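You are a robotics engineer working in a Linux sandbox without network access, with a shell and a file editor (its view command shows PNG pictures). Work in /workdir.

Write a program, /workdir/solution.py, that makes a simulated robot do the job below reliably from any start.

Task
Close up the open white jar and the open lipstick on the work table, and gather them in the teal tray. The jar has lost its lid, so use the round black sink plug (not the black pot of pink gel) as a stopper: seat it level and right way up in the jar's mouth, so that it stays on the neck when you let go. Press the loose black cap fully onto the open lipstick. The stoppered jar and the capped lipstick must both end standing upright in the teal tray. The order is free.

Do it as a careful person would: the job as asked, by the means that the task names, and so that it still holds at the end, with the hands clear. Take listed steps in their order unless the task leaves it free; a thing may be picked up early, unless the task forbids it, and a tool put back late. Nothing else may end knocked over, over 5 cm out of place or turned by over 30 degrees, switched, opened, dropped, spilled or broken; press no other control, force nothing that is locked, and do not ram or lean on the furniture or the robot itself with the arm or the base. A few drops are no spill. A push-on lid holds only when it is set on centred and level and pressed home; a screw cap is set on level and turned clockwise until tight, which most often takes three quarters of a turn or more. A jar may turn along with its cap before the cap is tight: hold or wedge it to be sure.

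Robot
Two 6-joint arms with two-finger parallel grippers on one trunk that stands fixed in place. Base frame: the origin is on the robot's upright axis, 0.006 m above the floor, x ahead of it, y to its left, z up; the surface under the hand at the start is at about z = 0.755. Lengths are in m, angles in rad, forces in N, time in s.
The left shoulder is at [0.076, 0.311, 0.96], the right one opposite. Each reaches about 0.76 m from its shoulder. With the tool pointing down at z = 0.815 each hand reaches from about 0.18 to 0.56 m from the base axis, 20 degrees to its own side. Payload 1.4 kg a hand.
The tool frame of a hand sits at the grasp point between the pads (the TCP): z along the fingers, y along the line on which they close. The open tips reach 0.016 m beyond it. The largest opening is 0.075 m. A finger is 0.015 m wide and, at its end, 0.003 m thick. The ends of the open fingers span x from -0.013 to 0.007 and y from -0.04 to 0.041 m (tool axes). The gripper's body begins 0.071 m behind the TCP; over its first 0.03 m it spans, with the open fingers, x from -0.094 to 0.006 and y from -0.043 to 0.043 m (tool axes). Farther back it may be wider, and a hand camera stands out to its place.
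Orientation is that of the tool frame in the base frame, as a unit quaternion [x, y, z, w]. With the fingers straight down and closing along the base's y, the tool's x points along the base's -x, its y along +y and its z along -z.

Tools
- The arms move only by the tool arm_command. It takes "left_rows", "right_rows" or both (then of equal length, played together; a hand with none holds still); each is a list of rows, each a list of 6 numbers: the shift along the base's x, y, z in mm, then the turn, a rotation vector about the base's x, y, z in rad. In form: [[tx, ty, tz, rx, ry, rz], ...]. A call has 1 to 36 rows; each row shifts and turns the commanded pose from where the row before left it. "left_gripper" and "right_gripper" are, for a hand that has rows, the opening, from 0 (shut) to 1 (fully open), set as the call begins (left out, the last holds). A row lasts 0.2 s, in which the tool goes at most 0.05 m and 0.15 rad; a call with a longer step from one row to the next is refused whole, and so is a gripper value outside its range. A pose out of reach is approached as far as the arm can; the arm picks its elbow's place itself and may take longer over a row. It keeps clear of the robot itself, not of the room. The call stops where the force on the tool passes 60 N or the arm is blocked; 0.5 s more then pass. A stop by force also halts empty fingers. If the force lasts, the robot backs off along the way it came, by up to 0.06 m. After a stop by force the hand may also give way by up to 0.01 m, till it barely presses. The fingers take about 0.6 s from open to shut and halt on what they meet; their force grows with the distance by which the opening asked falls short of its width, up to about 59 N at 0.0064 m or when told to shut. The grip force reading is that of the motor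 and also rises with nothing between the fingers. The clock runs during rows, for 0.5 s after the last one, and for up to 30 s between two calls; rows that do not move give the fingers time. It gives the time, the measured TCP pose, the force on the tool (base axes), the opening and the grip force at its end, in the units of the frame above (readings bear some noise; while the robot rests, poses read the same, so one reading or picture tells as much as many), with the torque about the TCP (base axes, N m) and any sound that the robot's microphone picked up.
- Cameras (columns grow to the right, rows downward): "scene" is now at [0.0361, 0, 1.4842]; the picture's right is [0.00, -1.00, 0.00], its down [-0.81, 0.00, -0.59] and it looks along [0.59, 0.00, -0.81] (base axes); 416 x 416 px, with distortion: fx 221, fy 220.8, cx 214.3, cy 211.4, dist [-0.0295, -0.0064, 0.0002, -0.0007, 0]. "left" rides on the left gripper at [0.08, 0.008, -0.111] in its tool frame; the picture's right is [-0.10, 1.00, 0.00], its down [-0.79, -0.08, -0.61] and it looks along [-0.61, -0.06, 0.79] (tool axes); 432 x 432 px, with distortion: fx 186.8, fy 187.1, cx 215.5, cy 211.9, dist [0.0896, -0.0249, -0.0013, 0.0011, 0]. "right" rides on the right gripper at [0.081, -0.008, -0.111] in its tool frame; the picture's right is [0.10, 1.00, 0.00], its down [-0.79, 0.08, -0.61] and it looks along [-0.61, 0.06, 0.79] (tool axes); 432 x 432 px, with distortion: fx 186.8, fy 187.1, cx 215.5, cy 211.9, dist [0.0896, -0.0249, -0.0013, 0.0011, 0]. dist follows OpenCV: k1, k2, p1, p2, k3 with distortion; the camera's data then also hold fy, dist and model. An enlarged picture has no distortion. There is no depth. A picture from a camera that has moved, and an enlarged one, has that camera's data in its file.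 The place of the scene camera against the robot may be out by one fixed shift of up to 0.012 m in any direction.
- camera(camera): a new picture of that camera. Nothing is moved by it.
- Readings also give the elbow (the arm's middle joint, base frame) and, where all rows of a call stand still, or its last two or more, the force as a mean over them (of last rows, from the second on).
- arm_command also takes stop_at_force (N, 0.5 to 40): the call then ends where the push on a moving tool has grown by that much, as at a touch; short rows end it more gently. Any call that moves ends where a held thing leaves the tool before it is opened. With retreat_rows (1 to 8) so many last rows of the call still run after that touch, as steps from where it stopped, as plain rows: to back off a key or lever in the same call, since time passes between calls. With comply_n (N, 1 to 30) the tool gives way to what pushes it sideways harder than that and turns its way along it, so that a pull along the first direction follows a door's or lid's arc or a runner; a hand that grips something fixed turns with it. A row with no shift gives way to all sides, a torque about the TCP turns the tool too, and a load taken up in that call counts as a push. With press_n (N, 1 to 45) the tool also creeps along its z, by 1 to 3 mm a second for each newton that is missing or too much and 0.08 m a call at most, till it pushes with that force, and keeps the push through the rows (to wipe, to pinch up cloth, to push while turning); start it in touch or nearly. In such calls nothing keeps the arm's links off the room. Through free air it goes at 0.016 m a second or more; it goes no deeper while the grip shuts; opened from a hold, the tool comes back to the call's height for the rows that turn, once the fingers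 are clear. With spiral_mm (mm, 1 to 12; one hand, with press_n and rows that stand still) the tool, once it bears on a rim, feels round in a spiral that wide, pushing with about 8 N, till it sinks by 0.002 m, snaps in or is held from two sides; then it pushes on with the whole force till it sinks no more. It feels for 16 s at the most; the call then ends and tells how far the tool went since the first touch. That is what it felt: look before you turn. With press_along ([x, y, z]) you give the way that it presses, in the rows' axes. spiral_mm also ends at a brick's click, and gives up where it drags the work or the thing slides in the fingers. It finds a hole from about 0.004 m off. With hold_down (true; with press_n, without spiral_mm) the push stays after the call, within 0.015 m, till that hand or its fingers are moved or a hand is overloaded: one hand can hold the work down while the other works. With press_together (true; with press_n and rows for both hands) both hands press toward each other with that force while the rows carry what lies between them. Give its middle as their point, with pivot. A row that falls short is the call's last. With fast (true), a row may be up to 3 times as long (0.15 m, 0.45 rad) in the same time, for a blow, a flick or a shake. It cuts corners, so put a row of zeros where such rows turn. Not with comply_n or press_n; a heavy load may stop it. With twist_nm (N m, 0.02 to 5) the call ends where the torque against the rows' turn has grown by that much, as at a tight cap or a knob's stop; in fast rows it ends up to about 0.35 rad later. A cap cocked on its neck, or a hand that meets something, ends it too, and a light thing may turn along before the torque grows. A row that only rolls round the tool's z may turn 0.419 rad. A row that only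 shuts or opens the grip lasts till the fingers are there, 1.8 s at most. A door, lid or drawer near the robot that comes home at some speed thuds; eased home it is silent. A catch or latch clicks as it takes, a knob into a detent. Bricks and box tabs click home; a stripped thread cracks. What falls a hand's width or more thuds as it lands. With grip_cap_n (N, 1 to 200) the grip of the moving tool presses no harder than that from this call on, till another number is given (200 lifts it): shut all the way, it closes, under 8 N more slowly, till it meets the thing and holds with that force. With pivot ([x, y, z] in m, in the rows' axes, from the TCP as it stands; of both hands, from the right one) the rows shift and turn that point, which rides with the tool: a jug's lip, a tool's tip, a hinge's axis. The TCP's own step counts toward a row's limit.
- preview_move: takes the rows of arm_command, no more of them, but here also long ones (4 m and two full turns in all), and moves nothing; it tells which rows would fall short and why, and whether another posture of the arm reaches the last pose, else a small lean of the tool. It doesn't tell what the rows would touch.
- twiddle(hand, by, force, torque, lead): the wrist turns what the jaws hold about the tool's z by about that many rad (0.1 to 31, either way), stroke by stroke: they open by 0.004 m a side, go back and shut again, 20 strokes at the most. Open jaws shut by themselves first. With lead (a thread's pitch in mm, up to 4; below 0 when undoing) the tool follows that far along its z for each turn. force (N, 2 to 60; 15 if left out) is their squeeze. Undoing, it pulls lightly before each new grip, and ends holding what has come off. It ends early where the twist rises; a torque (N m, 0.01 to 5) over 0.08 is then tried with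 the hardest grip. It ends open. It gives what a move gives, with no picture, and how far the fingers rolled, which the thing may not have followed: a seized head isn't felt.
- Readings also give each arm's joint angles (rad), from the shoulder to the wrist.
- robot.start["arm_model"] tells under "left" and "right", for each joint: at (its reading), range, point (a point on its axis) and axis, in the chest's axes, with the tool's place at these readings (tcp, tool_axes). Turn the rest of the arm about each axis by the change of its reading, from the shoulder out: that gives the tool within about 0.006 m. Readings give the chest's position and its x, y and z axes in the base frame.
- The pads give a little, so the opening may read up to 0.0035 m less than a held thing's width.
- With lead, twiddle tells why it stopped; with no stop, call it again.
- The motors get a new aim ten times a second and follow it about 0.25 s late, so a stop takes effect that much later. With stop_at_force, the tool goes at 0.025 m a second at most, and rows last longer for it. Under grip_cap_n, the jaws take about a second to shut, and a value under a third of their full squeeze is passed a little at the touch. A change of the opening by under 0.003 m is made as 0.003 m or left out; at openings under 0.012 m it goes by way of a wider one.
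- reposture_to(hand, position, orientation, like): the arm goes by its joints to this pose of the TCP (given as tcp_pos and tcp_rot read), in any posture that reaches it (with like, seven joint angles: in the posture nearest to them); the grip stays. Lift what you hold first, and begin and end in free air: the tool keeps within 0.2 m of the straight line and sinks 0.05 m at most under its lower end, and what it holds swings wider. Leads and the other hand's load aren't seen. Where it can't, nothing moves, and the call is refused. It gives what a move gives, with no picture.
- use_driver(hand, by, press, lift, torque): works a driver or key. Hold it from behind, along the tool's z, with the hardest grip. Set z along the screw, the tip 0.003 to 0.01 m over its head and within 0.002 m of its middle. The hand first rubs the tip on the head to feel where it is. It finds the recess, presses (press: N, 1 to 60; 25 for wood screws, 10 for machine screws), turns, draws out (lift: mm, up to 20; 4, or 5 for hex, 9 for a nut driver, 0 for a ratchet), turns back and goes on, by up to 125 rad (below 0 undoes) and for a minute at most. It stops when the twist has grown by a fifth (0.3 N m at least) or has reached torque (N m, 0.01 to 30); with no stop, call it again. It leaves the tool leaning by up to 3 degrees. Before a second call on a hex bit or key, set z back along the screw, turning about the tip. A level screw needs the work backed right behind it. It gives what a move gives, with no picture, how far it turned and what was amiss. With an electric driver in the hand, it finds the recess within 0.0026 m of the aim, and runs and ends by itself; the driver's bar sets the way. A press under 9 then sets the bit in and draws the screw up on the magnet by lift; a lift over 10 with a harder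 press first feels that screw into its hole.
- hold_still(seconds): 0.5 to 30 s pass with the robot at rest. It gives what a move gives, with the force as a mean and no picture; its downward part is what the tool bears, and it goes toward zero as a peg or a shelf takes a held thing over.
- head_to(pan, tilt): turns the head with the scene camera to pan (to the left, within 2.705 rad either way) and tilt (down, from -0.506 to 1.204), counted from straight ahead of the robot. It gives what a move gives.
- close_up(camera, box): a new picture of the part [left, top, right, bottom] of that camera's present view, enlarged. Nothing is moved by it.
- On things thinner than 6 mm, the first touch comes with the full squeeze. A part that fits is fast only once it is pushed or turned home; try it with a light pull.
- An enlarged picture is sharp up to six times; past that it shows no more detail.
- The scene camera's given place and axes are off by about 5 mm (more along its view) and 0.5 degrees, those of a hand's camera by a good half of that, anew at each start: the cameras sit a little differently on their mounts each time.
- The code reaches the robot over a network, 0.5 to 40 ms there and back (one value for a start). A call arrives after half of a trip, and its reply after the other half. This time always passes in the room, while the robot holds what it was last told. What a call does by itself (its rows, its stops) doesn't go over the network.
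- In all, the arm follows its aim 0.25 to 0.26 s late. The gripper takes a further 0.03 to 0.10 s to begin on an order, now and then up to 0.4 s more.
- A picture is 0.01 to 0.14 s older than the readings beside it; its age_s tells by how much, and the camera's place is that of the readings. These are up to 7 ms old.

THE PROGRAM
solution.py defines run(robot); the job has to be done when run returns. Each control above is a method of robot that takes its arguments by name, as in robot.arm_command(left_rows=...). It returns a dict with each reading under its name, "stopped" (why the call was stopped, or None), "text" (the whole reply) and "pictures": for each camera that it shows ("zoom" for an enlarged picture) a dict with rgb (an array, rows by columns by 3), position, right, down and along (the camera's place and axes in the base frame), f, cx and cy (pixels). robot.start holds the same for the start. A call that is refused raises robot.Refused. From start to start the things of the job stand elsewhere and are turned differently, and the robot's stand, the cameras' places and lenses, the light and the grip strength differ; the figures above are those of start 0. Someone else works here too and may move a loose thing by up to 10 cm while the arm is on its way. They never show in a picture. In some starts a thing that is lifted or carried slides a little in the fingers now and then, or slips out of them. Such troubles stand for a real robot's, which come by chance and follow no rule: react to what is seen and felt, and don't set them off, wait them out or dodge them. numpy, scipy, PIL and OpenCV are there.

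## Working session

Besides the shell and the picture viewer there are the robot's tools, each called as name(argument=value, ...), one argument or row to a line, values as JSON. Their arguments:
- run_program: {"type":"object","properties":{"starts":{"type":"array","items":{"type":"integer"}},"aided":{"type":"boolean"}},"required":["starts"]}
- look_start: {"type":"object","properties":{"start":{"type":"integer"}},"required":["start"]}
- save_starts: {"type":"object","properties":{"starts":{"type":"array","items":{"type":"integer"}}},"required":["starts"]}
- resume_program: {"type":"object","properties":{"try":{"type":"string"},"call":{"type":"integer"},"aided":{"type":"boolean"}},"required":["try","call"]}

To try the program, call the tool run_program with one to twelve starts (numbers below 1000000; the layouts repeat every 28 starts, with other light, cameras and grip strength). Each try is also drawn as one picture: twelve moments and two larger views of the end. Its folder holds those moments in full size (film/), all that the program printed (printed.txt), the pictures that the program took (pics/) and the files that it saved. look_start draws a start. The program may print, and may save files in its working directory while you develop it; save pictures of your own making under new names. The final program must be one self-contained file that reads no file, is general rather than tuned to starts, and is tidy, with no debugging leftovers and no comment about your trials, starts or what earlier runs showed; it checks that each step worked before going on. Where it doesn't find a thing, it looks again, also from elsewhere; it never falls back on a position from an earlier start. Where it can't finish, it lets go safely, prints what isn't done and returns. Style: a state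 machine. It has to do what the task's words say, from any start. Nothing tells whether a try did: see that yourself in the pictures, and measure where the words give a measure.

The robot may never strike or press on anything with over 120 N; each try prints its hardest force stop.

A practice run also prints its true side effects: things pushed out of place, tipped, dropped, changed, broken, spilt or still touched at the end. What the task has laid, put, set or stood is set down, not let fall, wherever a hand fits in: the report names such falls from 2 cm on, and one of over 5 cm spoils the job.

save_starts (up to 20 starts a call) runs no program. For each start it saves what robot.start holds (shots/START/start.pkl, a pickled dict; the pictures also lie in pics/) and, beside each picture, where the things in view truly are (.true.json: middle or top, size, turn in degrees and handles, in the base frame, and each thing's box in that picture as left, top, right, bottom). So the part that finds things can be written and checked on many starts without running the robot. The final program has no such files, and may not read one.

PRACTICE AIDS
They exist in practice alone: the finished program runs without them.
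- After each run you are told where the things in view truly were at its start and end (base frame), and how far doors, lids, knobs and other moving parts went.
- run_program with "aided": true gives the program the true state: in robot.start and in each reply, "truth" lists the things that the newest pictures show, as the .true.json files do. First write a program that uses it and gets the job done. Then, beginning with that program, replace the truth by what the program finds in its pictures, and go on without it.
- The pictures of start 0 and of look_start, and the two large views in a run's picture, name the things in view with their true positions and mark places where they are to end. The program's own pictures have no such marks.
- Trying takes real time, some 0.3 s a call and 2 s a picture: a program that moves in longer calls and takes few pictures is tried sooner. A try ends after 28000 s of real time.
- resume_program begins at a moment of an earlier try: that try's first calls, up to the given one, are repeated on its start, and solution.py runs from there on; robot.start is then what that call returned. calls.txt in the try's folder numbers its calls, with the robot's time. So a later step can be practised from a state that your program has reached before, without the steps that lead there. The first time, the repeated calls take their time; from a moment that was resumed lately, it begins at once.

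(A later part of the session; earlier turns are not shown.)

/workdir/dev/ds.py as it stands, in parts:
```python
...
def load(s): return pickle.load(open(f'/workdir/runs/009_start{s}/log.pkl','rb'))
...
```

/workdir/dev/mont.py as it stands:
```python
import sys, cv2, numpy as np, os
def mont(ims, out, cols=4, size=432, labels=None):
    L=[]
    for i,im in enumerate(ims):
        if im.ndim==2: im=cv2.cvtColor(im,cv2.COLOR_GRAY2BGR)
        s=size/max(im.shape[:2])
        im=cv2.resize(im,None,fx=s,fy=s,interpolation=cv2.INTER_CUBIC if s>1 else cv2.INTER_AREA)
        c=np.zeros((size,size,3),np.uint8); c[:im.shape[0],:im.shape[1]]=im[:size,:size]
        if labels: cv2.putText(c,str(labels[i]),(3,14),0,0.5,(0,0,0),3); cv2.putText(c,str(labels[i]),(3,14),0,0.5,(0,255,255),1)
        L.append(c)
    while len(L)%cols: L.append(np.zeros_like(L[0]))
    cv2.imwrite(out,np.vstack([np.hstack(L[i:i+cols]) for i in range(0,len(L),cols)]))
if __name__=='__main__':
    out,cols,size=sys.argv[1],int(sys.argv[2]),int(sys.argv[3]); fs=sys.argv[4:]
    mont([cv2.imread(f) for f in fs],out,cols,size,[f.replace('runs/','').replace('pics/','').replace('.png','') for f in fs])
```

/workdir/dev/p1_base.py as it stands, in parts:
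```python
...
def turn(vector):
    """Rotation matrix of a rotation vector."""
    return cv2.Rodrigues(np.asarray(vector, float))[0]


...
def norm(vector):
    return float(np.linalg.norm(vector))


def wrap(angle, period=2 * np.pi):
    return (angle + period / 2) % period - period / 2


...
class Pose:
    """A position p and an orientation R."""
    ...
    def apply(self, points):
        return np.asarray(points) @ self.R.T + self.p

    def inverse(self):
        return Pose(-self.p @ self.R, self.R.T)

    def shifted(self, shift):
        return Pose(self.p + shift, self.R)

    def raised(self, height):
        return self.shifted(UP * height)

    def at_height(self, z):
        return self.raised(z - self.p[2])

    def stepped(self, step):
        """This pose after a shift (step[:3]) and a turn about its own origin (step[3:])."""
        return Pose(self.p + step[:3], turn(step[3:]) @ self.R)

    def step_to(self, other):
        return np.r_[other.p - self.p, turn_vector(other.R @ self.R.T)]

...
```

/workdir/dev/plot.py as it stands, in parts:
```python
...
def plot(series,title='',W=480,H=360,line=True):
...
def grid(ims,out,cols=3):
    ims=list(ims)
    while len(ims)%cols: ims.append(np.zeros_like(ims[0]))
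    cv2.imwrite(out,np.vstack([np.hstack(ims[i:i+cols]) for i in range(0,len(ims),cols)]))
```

View /tmp/m.png

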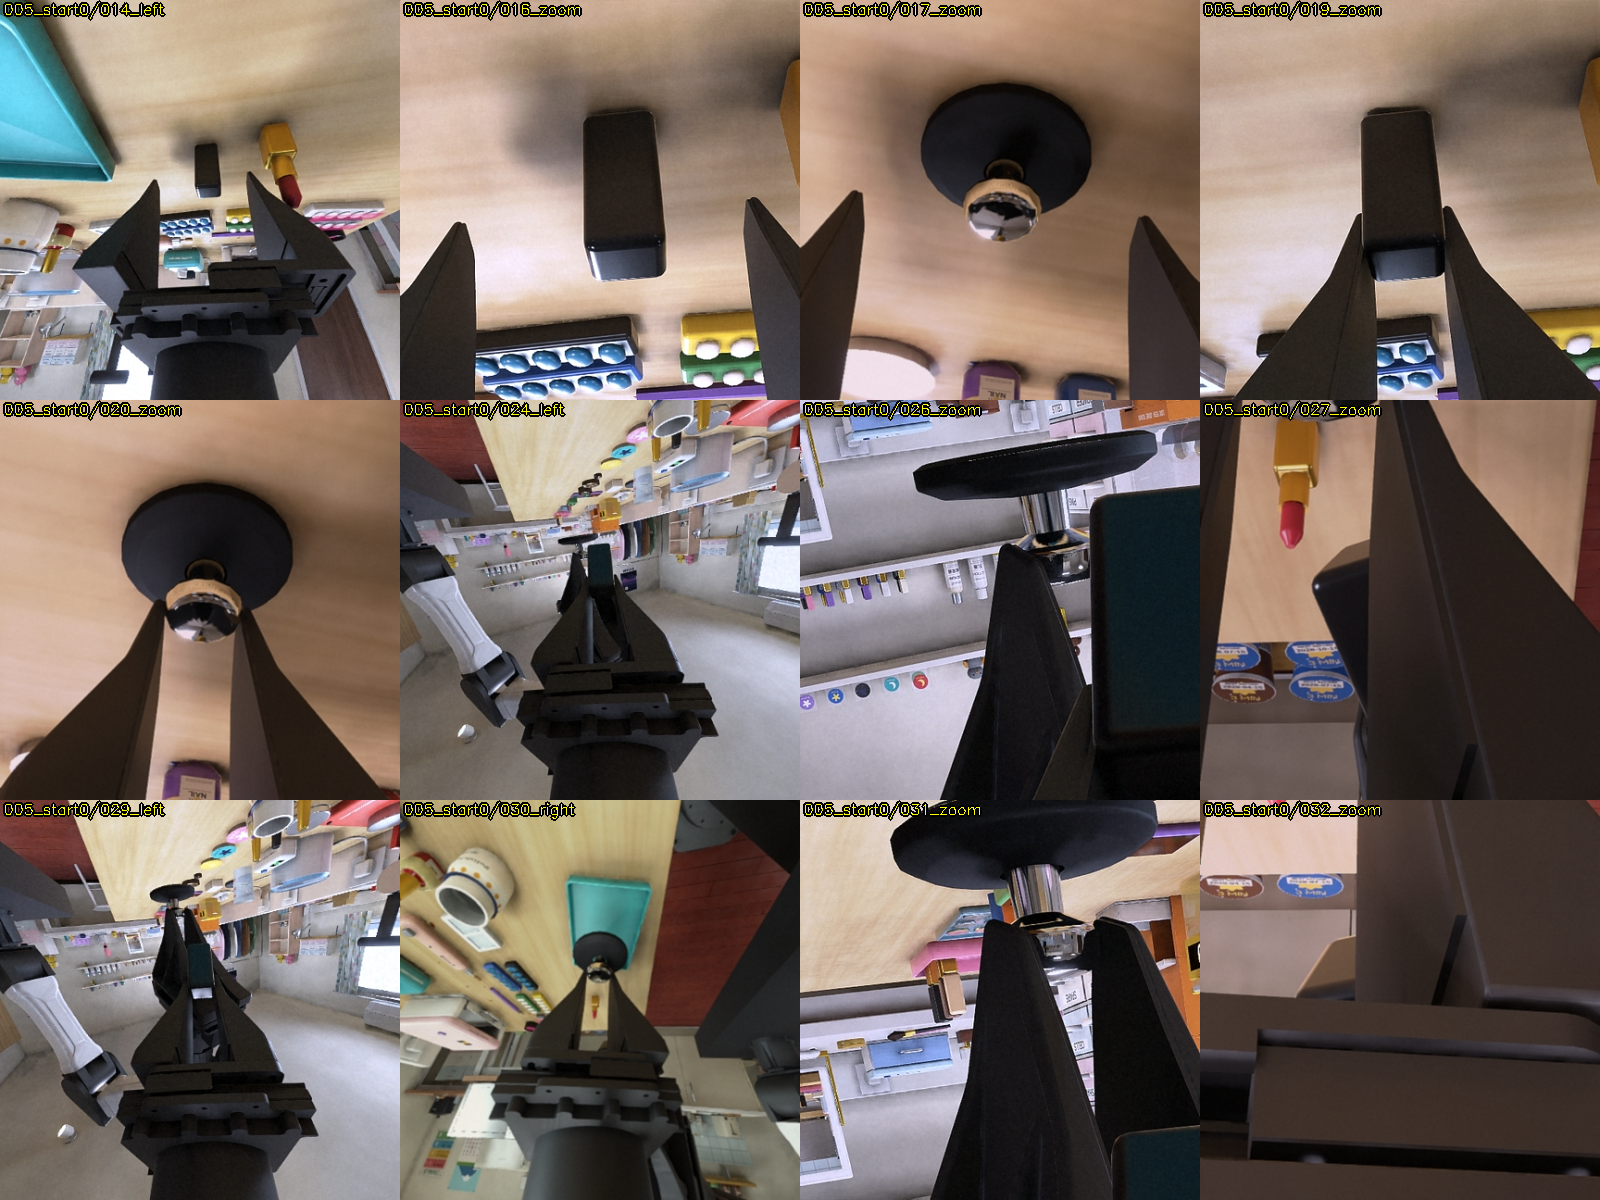

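```bash
cd /workdir && python3 -c "
import pickle
T,L=pickle.load(open('runs/009_start2/log.pkl','rb'))
for n,t in T.items(): print(t)
print(L[-1][1]['state'])
"; tail -n 3 runs/005_start0/printed.txt | cut -c1-1500; grep -n -A22 'time_s' runs/005_start0/printed.txt | cut -c1-200 | head -40; python3 -c "
import pickle
s=pickle.load(open('/workdir/shots/0/start.pkl','rb')); print(s['arm_model']['left']); print(s.keys())"
```

```text
{'name': 'lipstick', 'centre': [0.36, 0.157, 0.784], 'size': [0.019, 0.019, 0.066], 'yaw': -19.0, 'tilt': 0, 'foot_top_z': [0.751, 0.817]}
{'name': 'nail remover jar', 'centre': [0.485, -0.045, 0.791], 'size': [0.056, 0.056, 0.08], 'yaw': -9.0, 'tilt': 0, 'foot_top_z': [0.751, 0.831]}
{'name': 'teal sorting tray', 'top': [0.35, 0.028, 0.754], 'size': [0.136, 0.096], 'yaw': 6.0}
{'name': 'plug', 'centre': [0.38, -0.12, 0.764], 'size': [0.048, 0.048, 0.027], 'yaw': -36.0, 'tilt': 0, 'foot_top_z': [0.751, 0.778], 'handles': [[0.38, -0.12, 0.773]]}
{'name': 'lipstick cap', 'centre': [0.416, 0.192, 0.773], 'size': [0.02, 0.02, 0.044], 'yaw': 97.0, 'tilt': 0, 'foot_top_z': [0.751, 0.795]}
{'name': 'sorting tray', 'centre': [0.35, 0.028, 0.761], 'size': [0.15, 0.11, 0.02], 'yaw': 6.0, 'tilt': 0, 'foot_top_z': [0.751, 0.771]}
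{'name': 'settled polish bottle', 'centre': [0.609, -0.147, 0.788], 'size': [0.03, 0.03, 0.074], 'yaw': -83.0, 'tilt': 0, 'foot_top_z': [0.751, 0.825]}
{'name': 'used tip bar', 'centre': [0.561, 0.16, 0.76], 'size': [0.092, 0.026, 0.018], 'yaw': 103.0, 'tilt': 0, 'foot_top_z': [0.751, 0.769]}
{'name': 'bare tip bar', 'centre': [0.547, 0.274, 0.76], 'size': [0.092, 0.026, 0.018], 'yaw': 97.0, 'tilt': 0, 'foot_top_z': [0.751, 0.769]}
{'name': 'badge blank', 'centre': [0.626, -0.205, 0.755], 'size': [0.056, 0.056, 0.008], 'yaw': -83.0, 'tilt': 0, 'foot_top_z': [0.751, 0.759]}
{'name': 'filled resin mould', 'centre': [0.595, 0.043, 0.758], 'size': [0.07, 0.05, 0.014], 'yaw': 105.0, 'tilt': 0, 'foot_top_z': [0.751, 0.765]}
{'name': 'painted tip bar', 'centre': [0.577, 0.393, 0.76], 'size': [0.092, 0.026, 0.018], 'yaw': 94.0, 'tilt': 0, 'foot_top_z': [0.751, 0.769]}
{'name': 'gel brush', 'centre': [0.65, 0.282, 0.756], 'size': [0.14, 0.01, 0.012], 'yaw': 101.0, 'tilt': 30, 'foot_top_z': [0.748, 0.764]}
{'name': 'electric nail file', 'centre': [0.674, 0.094, 0.763], 'size': [0.156, 0.026, 0.024], 'yaw': 99.0, 'tilt': 0, 'foot_top_z': [0.751, 0.775]}
{'name': 'electric nail file switch', 'centre': [0.684, 0.034, 0.779], 'handles': [[0.684, 0.034, 0.78]], 'moves': 'slides', 'axis': [-0.16, 0.99, 0.0], 'now': 0.0, 'shut_open': [0.0, 0.012]}
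{'name': 'remover tin lid', 'centre': [0.704, -0.115, 0.775], 'handles': [[0.662, -0.12, 0.775]], 'moves': 'turns', 'axis': [-0.12, 0.99, 0.0], 'pivot': [0.743, -0.11, 0.772], 'now': -0.0, 'shut_open': [0.0, 105.0]}
{'name': 'polish remover tin', 'centre': [0.705, -0.115, 0.761], 'size': [0.072, 0.072, 0.02], 'yaw': -83.0, 'tilt': 0, 'foot_top_z': [0.751, 0.771]}
{'stopped': None, 'time_s': 20.3, 'left_tcp_pos': [0.2227, 0.4661, 1.0007], 'left_tcp_rot': [0.002, 1.0, -0.001, 0.002], 'left_contact_force': [-2.5, -1.7, -2.7], 'left_moment': [0.01, -0.02, 0.04], 'left_gripper_width': 0.075, 'left_grip_force': 0.1, 'left_joint angles': [-0.679, -0.026, 0.0, 1.768, 1.398, 1.567, -0.682], 'left_elbow': [0.0699, 0.308, 1.2239], 'right_tcp_pos': [0.4855, -0.0427, 0.8832], 'right_tcp_rot': [-0.26, 0.94, 0.059, 0.213], 'right_contact_force': [1.7, 0.2, 2.6], 'right_moment': [-0.01, 0.09, 0.03], 'right_gripper_width': 0.075, 'right_grip_force': 0.0, 'right_joint angles': [0.543, 0.677, 0.0, 1.321, 0.696, 1.573, 0.003], 'right_elbow': [0.2189, -0.2038, 1.166], "right joints allow a turn about the tool's z of": [2.094, -2.094], 'chest position': [-0.0, -0.0, 0.9599], 'chest axes': [[1.0, 0.0, 0.0], [0.0, 1.0, 0.0], [0.0, 0.0, 1.0]], 'head pan, tilt': [0.0, 1.049], 'truth': [{'name': 'lipstick', 'centre': [0.36, 0.157, 0.784], 'size': [0.019, 0.019, 0.066], 'yaw': -19.0, 'tilt': 0, 'foot_top_z': [0.751, 0.817]}, {'name': 'nail remover jar', 'centre': [0.485, -0.045, 0.791], 'size': [0.056, 0.056, 0.08], 'yaw': -9.0, 'tilt': 0, 'foot_top_z': [0.751, 0.831]}, {'name': 'teal sorting tray', 'top': [0.35, 0.028, 0.754], 'size': [0.136, 0.096], 'yaw': 6.0}, {'name': 'plug', 'centre': [0.38, -0.12, 0.764], 'size': [0.048, 0.048, 0.027], 'yaw': -36.0, 'tilt': 0, 'foot_top_z': [0.751, 0.778], 'handles':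 [[0.38, -0.12, 0.773]]}, {'name': 'settled polish bottle', 'centre': [0.596, -0.048, 0.788], 'size': [0.03, 0.03, 0.074], 'yaw': -83.0, 'tilt': 0, 'foot_top_z': [0.751, 0.825]}, {'name': 'settled polish bottle', 'centre': [0.603, -0.097, 0.788], 'size': [0.03, 0.03, 0.074], 'yaw': -83.0, 'tilt': 0, 'foot_top_z': [0.751, 0.825]}, {'name': 'settled polish bottle', 'centre': [0.609, -0.147, 0.788], 'size': [0.03, 0.03, 0.074], 'yaw': -83.0, 'tilt': 0, 'foot_top_z': [0.751, 0.825]}, {'name': 'filled resin mould', 'centre': [0.595, 0.043, 0.758], 'size': [0.07, 0.05, 0.014], 'yaw': 105.0, 'tilt': 0, 'foot_top_z': [0.751, 0.765]}, {'name': 'sorting tray', 'centre': [0.35, 0.028, 0.761], 'size': [0.15, 0.11, 0.02], 'yaw': 6.0, 'tilt': 0, 'foot_top_z': [0.751, 0.771]}, {'name': 'electric nail file switch', 'centre': [0.684, 0.034, 0.779], 'handles': [[0.684, 0.034, 0.78]], 'moves': 'slides', 'axis': [-0.16, 0.99, 0.0], 'now': 0.0, 'shut_open': [0.0, 0.012]}, {'name': 'badge blank', 'centre': [0.626, -0.205, 0.755], 'size': [0.056, 0.056, 0.008], 'yaw': -83.0, 'tilt': 0, 'foot_top_z': [0.751, 0.759]}, {'name': 'remover tin lid', 'centre': [0.704, -0.115, 0.775], 'handles': [[0.662, -0.12, 0.775]], 'moves': 'turns', 'axis': [-0.12, 0.99, 0.0], 'pivot': [0.743, -0.11, 0.772], 'now': -0.0, 'shut_open': [0.0, 105.0]}, {'name': 'used tip bar', 'centre': [0.561, 0.16, 0.76], 'size': [0.092, 0.026, 0.018], 'yaw': 103.0, 'tilt': 0, 'foot_top_z': [0.751, 0.769]}, {'name': 'electric nail file', 'centre': [0.674, 0.094, 0.763], 'size': [0.156, 0.026, 0.024], 'yaw': 99.0, 'tilt': 0, 'foot_top_z': [0.751, 0.775]}, {'name': 'polish remover tin', 'centre': [0.705, -0.115, 0.761], 'size': [0.072, 0.072, 0.02], 'yaw': -83.0, 'tilt': 0, 'foot_top_z': [0.751, 0.771]}, {'name': 'lipstick cap', 'centre':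 [0.416, 0.192, 0.773], 'size': [0.02, 0.02, 0.044], 'yaw': 97.0, 'tilt': 0, 'foot_top_z': [0.751, 0.795]}], 'pictures': {}}
go right [ 0.35 -0.04  0.98] err mm [-1.7 -3.4 -1.7] deg [ 0.0628  0.1576 -0.6534] None [-5.5, -6.9, -3.8] 0.02
go right [ 0.35 -0.04  0.93] err mm [ 0.1 -1.4  4. ] deg [ 0.2685 -0.1361 -0.6231] None [0.4, 0.6, 1.9] 0.02
[{'name': 'lipstick', 'centre': [0.432, 0.224, 0.787], 'size': [0.019, 0.019, 0.066], 'yaw': 86.0, 'tilt': 0, 'foot_top_z': [0.754, 0.82]}, {'name': 'nail remover jar', 'centre': [0.5, -0.078, 0.794], 'size': [0.056, 0.056, 0.08], 'yaw': 0.0, 'tilt': 0, 'foot_top_z': [0.754, 0.834]}, {'name': 'plug', 'centre': [0.353, -0.048, 0.911], 'size': [0.048, 0.048, 0.027], 'yaw': -27.0, 'tilt': 1, 'foot_top_z': [0.897, 0.925], 'handles': [[0.353, -0.048, 0.92]]}, {'name': 'lipstick cap', 'centre': [0.35, 0.026, 0.972], 'size': [0.02, 0.02, 0.044], 'yaw': 19.0, 'tilt': 48, 'foot_top_z': [0.95, 0.995]}]
13:time_s: 10.6
14-left_tcp_pos: [0.4412, 0.1683, 0.7946]
15-left_tcp_rot: [0.043, 0.983, -0.007, 0.179]
16-left_contact_force: [-0.4, -1.3, 1.1]
17-left_mean force: [-0.36, -0.15, 1.8]
18-left_moment: [0.01, 0.04, 0.01]
19-left_gripper_width: 0.0192
20-left_grip_force: 59.5
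21-left_joint angles: [0.344, 0.552, 0.0, 1.894, 0.349, 1.662, 0.243]
22-left_elbow: [0.209, 0.246, 1.1853]
23-right_tcp_pos: [0.4117, -0.2134, 0.789]
24-right_tcp_rot: [0.0, 0.984, 0.0, 0.18]
25-right_contact_force: [0.8, 0.9, 2.6]
26-right_mean force: [0.4, 0.45, 2.55]
27-right_moment: [0.0, 0.08, -0.02]
28-right_gripper_width: 0.02
29-right_grip_force: 58.5
30-right_joint angles: [0.253, 0.44, 0.0, 2.107, 0.243, 1.66, 0.239]
31-right_elbow: [0.188, -0.267, 1.1991]
32-left joints allow a turn about the tool's z of: [2.269, -1.745]
33-right joints allow a turn about the tool's z of: [1.745, -2.443]
34-chest position: [0.0001, 0.0, 0.9599]
35-chest axes: [[1.0, 0.0, 0.0], [0.0, 1.0, 0.0], [0.0, 0.0, 1.0]]
{'at': [-0.61279, 0.0843, 0.0, 1.56085, 1.49121, 1.58109, -0.60685], 'range': [[-2.58309, 3.01942], [-1.53589, 2.05949], [0.0, 0.0], [0.03491, 3.05433], [-1.53589, 1.53589], [0.03491, 3.10669], [-2.05949, 2.05949]], 'point': [[0.06, 0.3, -0.0409], [0.0764, 0.3115, 0.0], [0.0764, 0.3115, 0.0], [0.0945, 0.3243, 0.2631], [0.298, 0.4674, 0.3047], [0.3307, 0.4903, 0.2309], [0.2983, 0.468, 0.1954]], 'axis': [[0.0, 0.0, -1.0], [-0.5752, 0.818, 0.0], [0.0, 0.0, 0.0], [-0.5752, 0.818, 0.0], [-0.5752, 0.818, 0.0], [0.818, 0.5752, 0.0054], [0.0015, -0.0115, 0.9999]], 'slides': [False, False, False, False, False, False, False], 'tcp': [0.2541, 0.4693, 0.0645], 'tool_axes': [[-1.0, -0.0061, 0.0015], [-0.0061, 0.9999, 0.0115], [-0.0015, 0.0115, -0.9999]]}
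dict_keys(['stopped', 'text', 'time_s', 'left_tcp_pos', 'left_tcp_rot', 'left_contact_force', 'left_moment', 'left_gripper_width', 'left_grip_force', 'left_joint angles', 'left_elbow', 'right_tcp_pos', 'right_tcp_rot', 'right_contact_force', 'right_moment', 'right_gripper_width', 'right_grip_force', 'right_joint angles', 'right_elbow', 'chest position', 'chest axes', 'head pan, tilt', 'pictures', 'arm_model'])
```

```bash
cd /workdir && cat > dev/p4_arm.py <<'EOF'

# ---------------------------------------------------------------------------------------- arms

class Setback(Exception):
    """A step did not work out; the job takes stock and tries again."""


def camera_pose(picture):
    axes = np.c_[picture["right"], picture["down"], picture["along"]]
    return Pose(picture["position"], Rotation.from_matrix(axes).as_matrix())


class Arm:
    """One arm. `reading` and `aim` are the robot's own poses; all others are corrected by sight."""

    JOINTS = [0, 1, 3, 4, 5, 6]
    EASY = np.array([0, 0.4, 1.6, 0.7, 1.57, 0])            # a posture far from all limits
    STIFFNESS = np.array([80, 80, 80, 10, 10, 10])          # N m / rad
    LAG = np.array([4, 12, 5, 7, 5, 6]) / 1000              # rad by which friction holds a joint back

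    def __init__(self, robot, side):
        self.robot, self.side = robot, side
        model = robot.start["arm_model"][side]
        chest = Pose(robot.start["chest position"], np.transpose(robot.start["chest axes"]))
        self.zero, self.limits = np.array(model["at"])[self.JOINTS], np.array(model["range"])[self.JOINTS]
        self.pivots = chest.apply(model["point"])[self.JOINTS]
        self.axes = [chest.R @ model["axis"][j] / norm(model["axis"][j]) for j in self.JOINTS]
        self.tool = chest @ Pose(model["tcp"], Rotation.from_matrix(np.transpose(model["tool_axes"])).as_matrix())
        self.error = np.zeros(6)                            # the step from the reading to the true pose
        self.read(robot.start)
        self.aim = self.reading

    def read(self, reply):
        self.reply = reply
        self.reading = Pose(reply[self.side + "_tcp_pos"], Rotation.from_quat(reply[self.side + "_tcp_rot"]).as_matrix())
        self.width = reply[self.side + "_gripper_width"]

    @property
    def pose(self):
        return self.reading.stepped(self.error)

    def chain(self, angles):
        """The tool's pose at these joint angles, and its Jacobian."""
        link, axes, pivots = Pose(), [], []
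        for axis, pivot, angle in zip(self.axes, self.pivots, angles - self.zero):
            axes.append(link.R @ axis)
            pivots.append(link.apply(pivot))
            rotation = turn(axis * angle)
            link = link @ Pose(pivot - rotation @ pivot, rotation)
        tool = link @ self.tool
        return tool, np.c_[np.cross(axes, tool.p - pivots), axes].T

    def angles(self, pose):
        """The joint angles at which the tool reads this pose, or None."""
        angles = self.EASY.copy()
        for _ in range(30):
            tool, jacobian = self.chain(angles)
            miss = tool.step_to(pose)
            if norm(miss) < 1e-6:
                return angles
            step = np.linalg.solve(jacobian.T @ jacobian + 1e-6 * np.eye(6), jacobian.T @ miss)
            angles += step * min(1, 0.4 / np.abs(step).max())
        return None

    def send(self, aim, pace=30 * MM, **options):
        step = self.aim.step_to(aim)
        rows = int(max(norm(step[:3]) / pace, norm(step[3:]) / 0.12)) + 1
        options[self.side + "_rows"] = [(step * np.repeat([1 / MM, 1], 3) / rows).tolist()] * rows
        self.read(self.robot.arm_command(**options))
        self.aim = aim

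    def nudge(self, goal, pace=30 * MM, push=0.0):
        """One move toward a goal, each joint led by as much as friction will hold it back."""
        now, wanted = self.angles(self.reading), self.angles(goal.stepped(-self.error))
        lead = self.angles(self.aim) - now
        way = np.sign(wanted - now) * (np.abs(wanted - now) > 3e-4)
        lead = np.where(way == 0, lead, way * np.maximum(0.7 * self.LAG, way * lead))
        self.send(self.chain(wanted + lead)[0], pace)

    def grip(self, width, force=None):
        options = {self.side + "_gripper": float(np.clip(width / 0.075, 0, 1))}
        if force:
            options["grip_cap_n"] = force
        self.send(self.aim, **options)

EOF
cat > dev/x0.py <<'EOF'
import pickle, time
np.set_printoptions(precision=1, suppress=True, linewidth=200)
DOWN = np.diag([-1., 1., -1.])
def attitude(az, pitch): return turn(UP*az) @ turn([0, -pitch, 0]) @ DOWN
LOG = []
def truth(r): return {t['name']: t for t in r['truth']}
def brief(r, *names):
    T = truth(r); return ' | '.join('%s %s y%d t%d' % (n[-3:], np.round(np.array(T[n]['centre'])*1000).astype(int), T[n]['yaw'], T[n]['tilt']) for n in names if n in T)
def handzoom(robot, arm, X, half, tag):
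    c = robot.start['pictures'][arm.side]
    if not hasattr(arm, 'mount'): raise RuntimeError
    l = (arm.pose @ arm.mount).inverse().apply(X); x, y = l[:2]/l[2]
    k1, k2, p1, p2, k3 = c['dist']; r2 = x*x+y*y; g = 1+k1*r2+k2*r2*r2
    u, v = np.clip([c['f']*x*g+c['cx'], c['f']*y*g+c['cy']], half, 432-half)
    r = robot.close_up(camera=arm.side, box=[int(u-half), int(v-half), int(u+half), int(v+half)])
    LOG.append(dict(tag=tag, side=arm.side, pic=r['pictures']['zoom'], p=arm.reading.p, R=arm.reading.R, width=arm.width, truth=truth(r), error=arm.error.copy()))
    return r
def arms(robot):
    A = [Arm(robot, s) for s in ('left', 'right')]
    for a in A: a.mount = a.reading.inverse() @ camera_pose(robot.start['pictures'][a.side])
    return A
EOF
cat > dev/x1.py <<'EOF'
def run(robot):
    L, R = arms(robot); T = truth(robot.start); N = ('lipstick cap', 'lipstick')
    cap, lip = T['lipstick cap'], T['lipstick']
    c, l = np.array(cap['centre']), np.array(lip['centre'])
    R.send(Pose([l[0]-0.03, l[1]-0.17, 0.89], attitude(75*DEG, 30*DEG)))
    az0 = np.arctan2(c[1]-0.3, c[0]-0.06); az = az0+wrap(cap['yaw']*DEG-az0, 90*DEG)
    G = Pose(c+[0, 0, 0.012], attitude(az, 25*DEG))
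    L.grip(0.05); L.nudge(G.raised(0.08)); L.nudge(G.raised(0.01), 0.01)
    for k in range(5):
        L.nudge(G); print('settle', L.reading.step_to(G)*1000)
    handzoom(robot, L, c, 60, 'open')
    L.grip(0); print(L.width, brief(L.reply, *N))
    handzoom(robot, L, c, 60, 'shut')
    L.nudge(G.raised(0.085), 0.015); print(brief(L.reply, *N))
    az1 = np.arctan2(l[1]-0.3, l[0]-0.06); t = truth(L.reply)['lipstick cap']
    d = az1+wrap(lip['yaw']*DEG-t['yaw']*DEG+az-az1, 90*DEG)
    H = Pose([l[0], l[1], G.p[2]+0.08], attitude(d, 25*DEG))
    for k in range(3):
        for j in range(4): L.nudge(H); print('settle', L.reading.step_to(H)*1000)
        print(brief(L.reply, *N))
        t = truth(L.reply)['lipstick cap']
        H = H.shifted(l+[0, 0, 0.033+0.022+0.004]-t['centre'])
    handzoom(robot, L, l+[0, 0, 0.025], 70, 'hover'); handzoom(robot, R, l+[0, 0, 0.025], 40, 'hover')
    z0 = L.reading.p[2]; stuck = 0
    for k in range(40):
        z = L.reading.p[2]
        L.nudge(H.at_height(z-0.002))
        print('down', (L.reading.p-H.p)*1000, L.reply['left_contact_force'], brief(L.reply, *N), L.reply.get('sound'), [k for k in L.reply if k not in robot.start and 'allow' not in k])
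        stuck = stuck+1 if z-L.reading.p[2] < 0.001 else 0
        if stuck > 2: break
    handzoom(robot, L, l+[0, 0, 0.005], 60, 'down'); handzoom(robot, R, l+[0, 0, 0.005], 36, 'down')
    for F in (4, 8, 12, 16, 20, 25, 30, 15, 0):
        q = L.angles(H.at_height(L.reading.p[2])); J = L.chain(q)[1]
        L.send(L.chain(q+J.T@[0, 0, -F, 0, 0, 0]/L.STIFFNESS)[0], 0.004)
        print('press', F, (L.reading.p-H.p)*1000, L.reply['left_contact_force'], brief(L.reply, *N), [(k, L.reply[k]) for k in L.reply if k not in robot.start and 'allow' not in k])
        if F == 30: handzoom(robot, L, l+[0, 0, 0.005], 60, 'press'); handzoom(robot, R, l+[0, 0, 0.005], 36, 'press')
    L.nudge(H, 0.01); print('lift', brief(L.reply, *N))
    handzoom(robot, L, l+[0, 0, 0.04], 60, 'lift'); handzoom(robot, R, l+[0, 0, 0.025], 40, 'lift')
    pickle.dump(LOG, open('log.pkl', 'wb'))
EOF
cat dev/p[1-4]_*.py dev/x0.py dev/x1.py > solution.py
```

```text
(no output)
```

run_program(
  starts=[0],
  aided=true,
)

```text
start 0: the program ran to its end; ended at 56 s after 57 calls; force stops 0; side effects: tray lipstick/cap is still touched; picture: runs/010_start0/film.png
truly, at the start (base frame, m): lipstick middle [0.432, 0.224, 0.787], turned 86.0 degrees; nail remover jar middle [0.5, -0.078, 0.794], turned 0.0 degrees; teal sorting tray top [0.369, 0.026, 0.758], turned 73.0 degrees; plug middle [0.409, -0.215, 0.768], turned -96.0 degrees; sorting tray middle [0.369, 0.026, 0.764], turned 73.0 degrees; settled polish bottle middle [0.565, -0.15, 0.791], turned -95.0 degrees; settled polish bottle middle [0.561, -0.2, 0.791], turned -95.0 degrees; settled polish bottle middle [0.569, -0.101, 0.791], turned -95.0 degrees; filled resin mould middle [0.586, -0.012, 0.761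], turned 93.0 degrees; lipstick cap middle [0.44, 0.17, 0.776], turned 85.0 degrees; badge blank middle [0.561, -0.336, 0.758], turned -95.0 degrees; remover tin lid middle [0.662, -0.188, 0.779], turned to -0.0 degrees (shut 0.0, open 105.0); polish remover tin middle [0.663, -0.188, 0.764], turned -95.0 degrees; used tip bar middle [0.576, 0.11, 0.763], turned 91.0 degrees; electric nail file switch middle [0.671, -0.038, 0.783], slid to 0.0 (shut 0.0, open 0.012); badge blank middle [0.555, -0.41, 0.758], turned -95.0 degrees
truly, at the end (base frame, m): lipstick middle [0.429, 0.223, 0.825], turned 76.0 degrees; nail remover jar middle [0.5, -0.078, 0.794], turned 0.0 degrees; teal sorting tray top [0.369, 0.026, 0.758], turned 73.0 degrees; plug middle [0.409, -0.215, 0.768], turned -96.0 degrees; lipstick cap middle [0.429, 0.223, 0.844], turned 85.0 degrees; sorting tray middle [0.369, 0.026, 0.764], turned 73.0 degrees; bare tip bar middle [0.585, 0.224, 0.763], turned 85.0 degrees; used tip bar middle [0.576, 0.11, 0.763], turned 91.0 degrees; bare tip bar middle [0.63, 0.221, 0.763], turned 88.0 degrees; painted tip bar middle [0.594, 0.339, 0.763], turned 79.0 degrees; filled resin mould middle [0.586, -0.012, 0.761], turned 93.0 degrees; settled polish bottle middle [0.569, -0.101, 0.791], turned -95.0 degrees; used tip bar middle [0.621, 0.106, 0.763], turned 94.0 degrees; painted tip bar middle [0.639, 0.335, 0.763], turned 82.0 degrees; settled polish bottle middle [0.565, -0.15, 0.791], turned -95.0 degrees; gel brush middle [0.687, 0.211, 0.76], turned 89.0 degrees
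truly, parts that move: remover tin lid turns from 0 (shut) to 105 (open) degrees: -0 at the start, -0 to -0 on the way, -0 at the end; electric nail file switch slides from 0 (shut) to 12 (open) mm: 0 at the start, 0 to 0 on the way, 0 at the end
-0.7  1. ]
settle [ 0.3  0.7  0.3 -0.6 -0.7 -3.3]
cap [436 224 848] y86 t1 | ick [432 224 787] y86 t0
down [-0.6  0.2 -0.8] [7.4, -1.2, -0.4] cap [431 225 845] y86 t1 | ick [432 224 787] y86 t0 None []
down [-1.9 -0.1 -5.1] [-0.1, 0.4, 3.4] cap [430 224 842] y85 t1 | ick [432 224 787] y86 t0 None []
down [-0.1  0.5 -7. ] [-4.4, 2.0, 0.3] cap [431 224 839] y85 t1 | ick [432 224 787] y86 t0 None []
down [ 1.4 -0.4 -7.6] [-1.3, 1.0, 1.9] cap [433 224 839] y85 t1 | ick [432 224 787] y86 t0 None []
down [ 1.1  0.1 -9.5] [0.1, 0.3, 1.5] cap [433 223 837] y86 t1 | ick [432 224 787] y86 t0 None []
down [ -0.8  -0.7 -11.9] [0.9, 0.1, 2.9] cap [431 224 835] y85 t1 | ick [432 224 787] y86 t0 None []
down [ -0.5   0.6 -13.5] [-0.3, 0.3, 1.7] cap [431 224 833] y85 t1 | ick [432 224 787] y86 t0 None []
down [ -2.2  -1.  -18.2] [-2.2, 1.8, 1.0] cap [429 224 828] y85 t1 | ick [432 224 788] y86 t1 None []
down [  3.4   0.2 -18.1] [0.0, -1.1, 2.6] cap [435 223 829] y86 t2 | ick [433 224 788] y86 t1 None []
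down [ -2.6  -0.3 -21.8] [3.2, -0.8, 1.3] cap [429 224 825] y85 t1 | ick [432 224 788] y86 t1 None []
down [ -1.6   0.6 -23.8] [-1.8, 1.0, 1.9] cap [430 224 823] y85 t1 | ick [432 224 787] y86 t0 None []
down [  0.9  -0.5 -24. ] [-1.3, 0.6, 3.0] cap [433 223 823] y85 t1 | ick [433 224 788] y86 t0 None []
down [  0.9  -0.1 -24.1] [-3.6, 0.3, 3.3] cap [433 224 823] y86 t1 | ick [433 224 788] y86 t0 None []
down [  0.9   0.  -24.1] [-3.9, 0.9, 2.4] cap [433 223 823] y86 t1 | ick [433 224 787] y86 t0 None []
press 4 [  0.4  -0.4 -24.3] [-1.1, 0.2, 2.8] cap [433 223 823] y85 t1 | ick [433 224 787] y86 t0 []
press 8 [ -0.1   0.  -24.5] [-2.4, 0.4, 5.7] cap [433 224 823] y86 t1 | ick [433 224 787] y86 t0 []
press 12 [-16.    3.3 -39.6] [-2.3, 0.7, 4.3] cap [416 227 807] y86 t2 | ick [415 227 788] y77 t1 [('heard', 'snap')]
press 16 [-16.5   2.5 -40.1] [-1.9, 0.5, 18.9] cap [416 227 807] y86 t2 | ick [416 227 788] y77 t1 []
press 20 [-16.7   2.9 -40.5] [-3.4, 0.3, 22.0] cap [416 227 807] y86 t2 | ick [416 227 788] y77 t1 []
press 25 [-20.6   4.  -45.5] [-4.1, -0.1, 26.8] cap [417 227 807] y86 t2 | ick [416 227 788] y77 t0 []
press 30 [-21.3   4.5 -46.2] [-3.1, 1.0, 34.7] cap [417 227 807] y86 t2 | ick [417 227 788] y77 t0 []
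press 15 [-14.1   3.  -40.6] [-3.5, 0.7, 21.4] cap [419 227 807] y86 t2 | ick [418 227 788] y76 t0 []
press 0 [ -4.   -1.2 -38.6] [-1.2, 1.1, 0.5] cap [428 224 808] y85 t1 | ick [428 224 788] y76 t1 []
lift cap [429 223 844] y85 t1 | ick [429 223 825] y76 t1
```

```bash
cd /workdir && head -24 runs/010_start0/printed.txt; python3 dev/mont.py /tmp/m.png 5 360 runs/010_start0/pics/*zoom.png
```

```text
settle [-0.1 -0.8  0.9  1.8  1.6 -2.8]
settle [ 1.2 -0.8  0.6 -8.  -4.3  3.2]
settle [ 1.2 -0.3  0.6 -1.2 -4.6  0.6]
settle [-0.4 -0.4  0.3  3.8  1.5 -2.4]
settle [ 0.3  0.6 -0.9 -5.5 -2.4  1.7]
0.0192 cap [439 168 777] y84 t1 | ick [432 224 787] y86 t0
cap [435 168 859] y84 t1 | ick [432 224 787] y86 t0
settle [ 1.3 -0.5 -0.6 -5.4 -0.6 -0.3]
settle [-0.1  0.5 -0.9  2.1  3.1  3.4]
settle [ 2.  -1.2  0.6 -2.8 -8.9 -3.8]
settle [ 1.5  1.   0.4 -3.9 -2.6  2.1]
cap [429 221 856] y86 t1 | ick [432 224 787] y86 t0
settle [ 0.7  1.3 -0.3  4.7 -5.2 -0.1]
settle [-1.2  0.2 -0.9 -1.4  3.2  0.6]
settle [-1.3  0.4 -0.1  3.8  3.1 -4.4]
settle [  3.4   0.4   2.5  -4.6 -10.8   4.1]
cap [430 225 844] y86 t1 | ick [432 224 787] y86 t0
settle [ 2.7 -0.6  2.  -0.8 -7.  -3.3]
settle [-1.2  0.1 -0.6 -1.5 -0.7  0.6]
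settle [-1.2  0.2 -0.8  0.4 -0.7  1. ]
settle [ 0.3  0.7  0.3 -0.6 -0.7 -3.3]
cap [436 224 848] y86 t1 | ick [432 224 787] y86 t0
down [-0.6  0.2 -0.8] [7.4, -1.2, -0.4] cap [431 225 845] y86 t1 | ick [432 224 787] y86 t0 None []
down [-1.9 -0.1 -5.1] [-0.1, 0.4, 3.4] cap [430 224 842] y85 t1 | ick [432 224 787] y86 t0 None []
```

View /tmp/m.png

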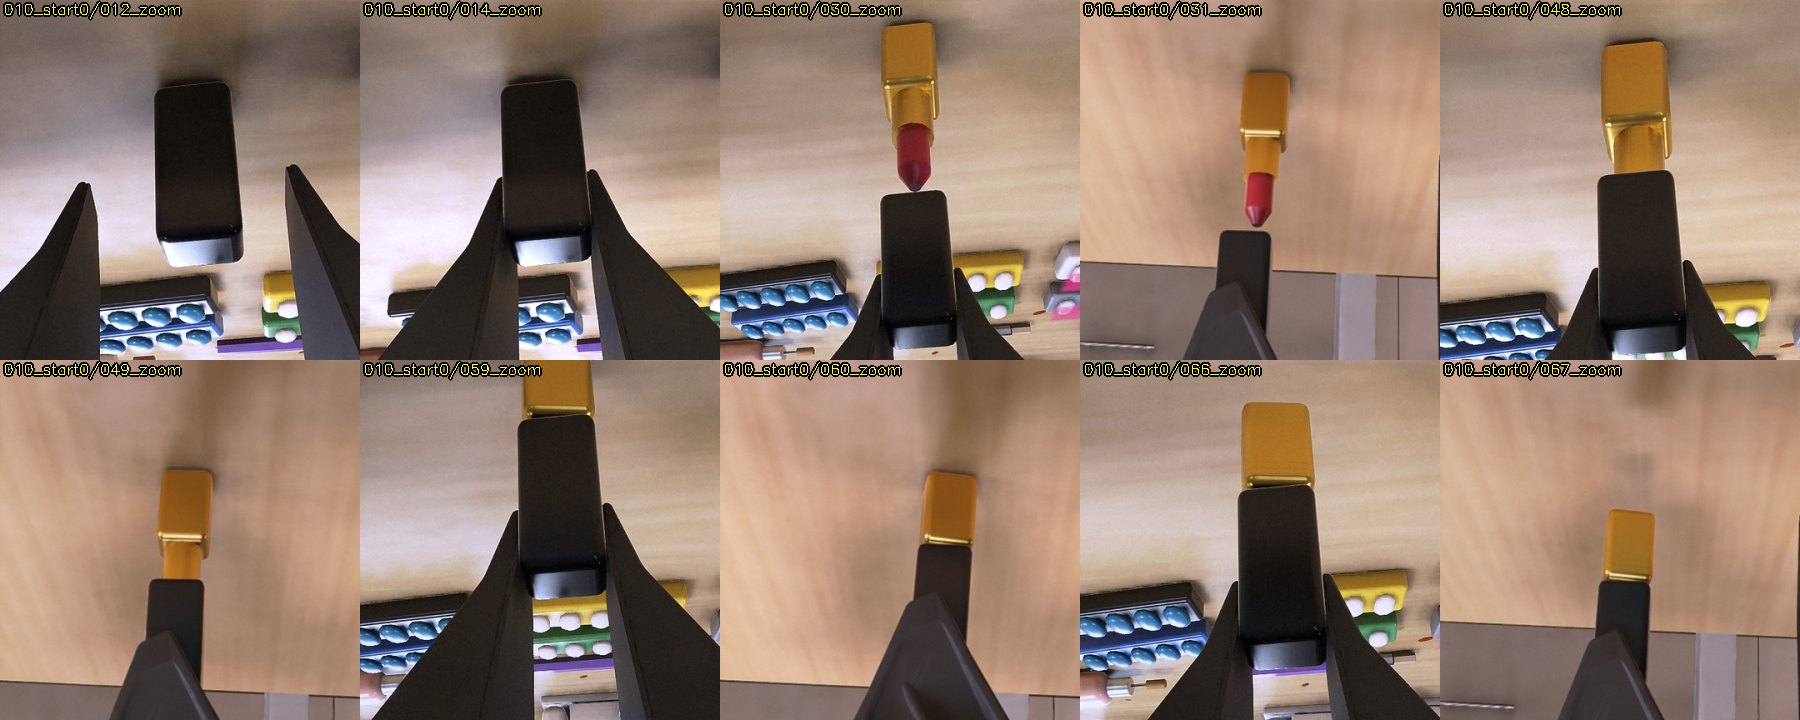

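```bash
cd /workdir
cat > dev/x2.py <<'EOF'
def run(robot):
    L, R = arms(robot); rng = np.random.default_rng(1); out = []
    for a, s in ((L, 1), (R, -1)):
        a.send(Pose([0.45, 0.2*s, 0.93], attitude(-10*DEG*s, 25*DEG)))
        a.q0 = a.angles(a.aim); a.d = np.zeros(6); a.way = np.ones(6)
    for k in range(260):
        rows = {}
        for a in (L, R):
            a.way = np.where(np.abs(a.d) > 2.2*a.LAG, -np.sign(a.d), np.where(rng.random(6) < 0.04, -a.way, a.way))
            a.d = a.d+a.way*a.LAG*rng.random(6)*(0.6 if a is L else 2.0)
            aim = a.chain(a.q0+a.d)[0]; n = 1 if k < 130 else 5
            rows[a.side+'_rows'] = [(a.aim.step_to(aim)*np.repeat([1000, 1], 3)/n).tolist()]*n; a.aim = aim
        r = robot.arm_command(**rows)
        for a in (L, R): a.read(r)
        out.append([(a.d, a.angles(a.reading)-a.q0, np.array(r[a.side+'_joint angles'])[a.JOINTS]-a.q0) for a in (L, R)])
    np.save('out.npy', np.array(out))
EOF
cat dev/p[1-4]_*.py dev/x0.py dev/x2.py > solution.py; cat dev/plot.py
```

```text
import cv2, numpy as np
COL=[(200,0,0),(0,0,220),(0,150,0),(200,0,200),(0,150,200),(0,0,0),(120,120,120)]
def plot(series,title='',W=480,H=360,line=True):
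    im=np.full((H,W,3),255,np.uint8)
    X=np.concatenate([np.asarray(s[0],float) for s in series]);Y=np.concatenate([np.asarray(s[1],float) for s in series])
    x0,x1,y0,y1=X.min(),X.max()+1e-12,Y.min(),Y.max()+1e-12
    f=lambda x,y:(int(50+(x-x0)/(x1-x0)*(W-65)),int(H-25-(y-y0)/(y1-y0)*(H-50)))
    def ticks(a,b):
        s=10**np.floor(np.log10((b-a)/2)); s*=1 if (b-a)/s<8 else 2 if (b-a)/s<16 else 5
        return np.arange(np.ceil(a/s),np.floor(b/s)+1)*s
    for t in ticks(x0,x1): cv2.line(im,f(t,y0),f(t,y1),(225,225,225)); cv2.putText(im,'%.4g'%t,(f(t,y0)[0]-12,H-8),0,0.35,(0,0,0))
    for t in ticks(y0,y1): cv2.line(im,f(x0,t),f(x1,t),(225,225,225)); cv2.putText(im,'%.4g'%t,(2,f(x0,t)[1]+3),0,0.35,(0,0,0))
    for s,c in zip(series,COL*5):
        P=[f(x,y) for x,y in zip(s[0],s[1])]
        for p in P: cv2.circle(im,p,2,c,-1)
        if line: cv2.polylines(im,[np.array(P)],False,c,1,cv2.LINE_AA)
    cv2.putText(im,title,(55,15),0,0.45,(0,0,0))
    return im
def grid(ims,out,cols=3):
    ims=list(ims)
    while len(ims)%cols: ims.append(np.zeros_like(ims[0]))
    cv2.imwrite(out,np.vstack([np.hstack(ims[i:i+cols]) for i in range(0,len(ims),cols)]))
```

run_program(
  starts=[0,3],
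  aided=true,
)

```text
start 0: the program ran to its end; ended at 303 s after 262 calls; force stops 0; side effects: none; picture: runs/011_start0/film.png
truly, at the start (base frame, m): lipstick middle [0.432, 0.224, 0.787], turned 86.0 degrees; nail remover jar middle [0.5, -0.078, 0.794], turned 0.0 degrees; teal sorting tray top [0.369, 0.026, 0.758], turned 73.0 degrees; plug middle [0.409, -0.215, 0.768], turned -96.0 degrees; sorting tray middle [0.369, 0.026, 0.764], turned 73.0 degrees; settled polish bottle middle [0.565, -0.15, 0.791], turned -95.0 degrees; settled polish bottle middle [0.561, -0.2, 0.791], turned -95.0 degrees; settled polish bottle middle [0.569, -0.101, 0.791], turned -95.0 degrees; filled resin mould middle [0.586, -0.012, 0.761], turned 93.0 degrees; lipstick cap middle [0.44, 0.17, 0.776], turned 85.0 degrees; badge blank middle [0.561, -0.336, 0.758], turned -95.0 degrees; remover tin lid middle [0.662, -0.188, 0.779], turned to -0.0 degrees (shut 0.0, open 105.0); polish remover tin middle [0.663, -0.188, 0.764], turned -95.0 degrees; used tip bar middle [0.576, 0.11, 0.763], turned 91.0 degrees; electric nail file switch middle [0.671, -0.038, 0.783], slid to 0.0 (shut 0.0, open 0.012); badge blank middle [0.555, -0.41, 0.758], turned -95.0 degrees
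truly, at the end (base frame, m): lipstick middle [0.432, 0.224, 0.787], turned 86.0 degrees; nail remover jar middle [0.5, -0.078, 0.794], turned 0.0 degrees; teal sorting tray top [0.369, 0.026, 0.758], turned 73.0 degrees; plug middle [0.409, -0.215, 0.768], turned -96.0 degrees; lipstick cap middle [0.44, 0.17, 0.776], turned 85.0 degrees; settled polish bottle middle [0.561, -0.2, 0.791], turned -95.0 degrees; settled polish bottle middle [0.565, -0.15, 0.791], turned -95.0 degrees; badge blank middle [0.567, -0.261, 0.758], turned -95.0 degrees; settled polish bottle middle [0.569, -0.101, 0.791], turned -95.0 degrees; bare tip bar middle [0.585, 0.224, 0.763], turned 85.0 degrees; used tip bar middle [0.576, 0.11, 0.763], turned 91.0 degrees; badge blank middle [0.561, -0.336, 0.758], turned -95.0 degrees; bare tip bar middle [0.63, 0.221, 0.763], turned 88.0 degrees; sorting tray middle [0.369, 0.026, 0.764], turned 73.0 degrees; used tip bar middle [0.621, 0.106, 0.763], turned 94.0 degrees; remover tin lid middle [0.662, -0.188, 0.779], turned to -0.0 degrees (shut 0.0, open 105.0)
truly, parts that move: remover tin lid turns from 0 (shut) to 105 (open) degrees: -0 at the start, -0 to -0 on the way, -0 at the end; electric nail file switch slides from 0 (shut) to 12 (open) mm: 0 at the start, 0 to 0 on the way, 0 at the end

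start 3: the program ran to its end; ended at 301 s after 262 calls; force stops 0; side effects: none; picture: runs/011_start3/film.png
truly, at the start (base frame, m): lipstick middle [0.507, 0.194, 0.799], turned 12.0 degrees; nail remover jar middle [0.524, -0.029, 0.806], turned 176.0 degrees; teal sorting tray top [0.383, 0.082, 0.769], turned -61.0 degrees; plug middle [0.486, -0.111, 0.779], turned 3.0 degrees; lipstick cap middle [0.438, 0.231, 0.788], turned 96.0 degrees; sorting tray middle [0.383, 0.082, 0.776], turned -61.0 degrees; used tip bar middle [0.583, 0.196, 0.775], turned 102.0 degrees; bare tip bar middle [0.57, 0.311, 0.775], turned 96.0 degrees; used tip bar middle [0.628, 0.201, 0.775], turned 105.0 degrees; bare tip bar middle [0.615, 0.316, 0.775], turned 99.0 degrees; painted tip bar middle [0.557, 0.425, 0.775], turned 90.0 degrees; filled resin mould middle [0.616, 0.079, 0.773], turned 104.0 degrees; painted tip bar middle [0.602, 0.43, 0.775], turned 93.0 degrees; settled polish bottle middle [0.616, -0.011, 0.803], turned -84.0 degrees; settled polish bottle middle [0.622, -0.061, 0.803], turned -84.0 degrees; settled polish bottle middle [0.627, -0.111, 0.803], turned -84.0 degrees
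truly, at the end (base frame, m): lipstick middle [0.507, 0.194, 0.799], turned 12.0 degrees; nail remover jar middle [0.524, -0.029, 0.806], turned 176.0 degrees; teal sorting tray top [0.383, 0.082, 0.769], turned -61.0 degrees; plug middle [0.486, -0.111, 0.779], turned 3.0 degrees; lipstick cap middle [0.438, 0.231, 0.788], turned 96.0 degrees; sorting tray middle [0.383, 0.082, 0.776], turned -61.0 degrees; used tip bar middle [0.583, 0.196, 0.775], turned 102.0 degrees; bare tip bar middle [0.57, 0.311, 0.775], turned 96.0 degrees; used tip bar middle [0.628, 0.201, 0.775], turned 105.0 degrees; settled polish bottle middle [0.627, -0.111, 0.803], turned -84.0 degrees; badge blank middle [0.644, -0.169, 0.77], turned -84.0 degrees; bare tip bar middle [0.615, 0.316, 0.775], turned 99.0 degrees; filled resin mould middle [0.616, 0.079, 0.773], turned 104.0 degrees; badge blank middle [0.652, -0.244, 0.77], turned -84.0 degrees; settled polish bottle middle [0.622, -0.061, 0.803], turned -84.0 degrees; settled polish bottle middle [0.616, -0.011, 0.803], turned -84.0 degrees
truly, parts that move: electric nail file switch slides from 0 (shut) to 12 (open) mm: 0 at the start, 0 to 0 on the way, 0 at the end
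```

```bash
cd /workdir && cat > /tmp/a.py <<'EOF'
import sys; sys.path.insert(0,'dev')
from plot import *
ims=[]
for s,a in ((0,0),(0,1),(3,0)):
    D=np.load(f'runs/011_start{s}/out.npy')*1000
    for j in range(6):
        ims.append(plot([(D[:130,a,0,j],D[:130,a,1,j]),(D[130:,a,0,j],D[130:,a,1,j])],f's{s} arm{a} j{j}',320,300))
grid(ims,'/tmp/m.png',6)
EOF
python3 /tmp/a.py
```

```text
(no output)
```

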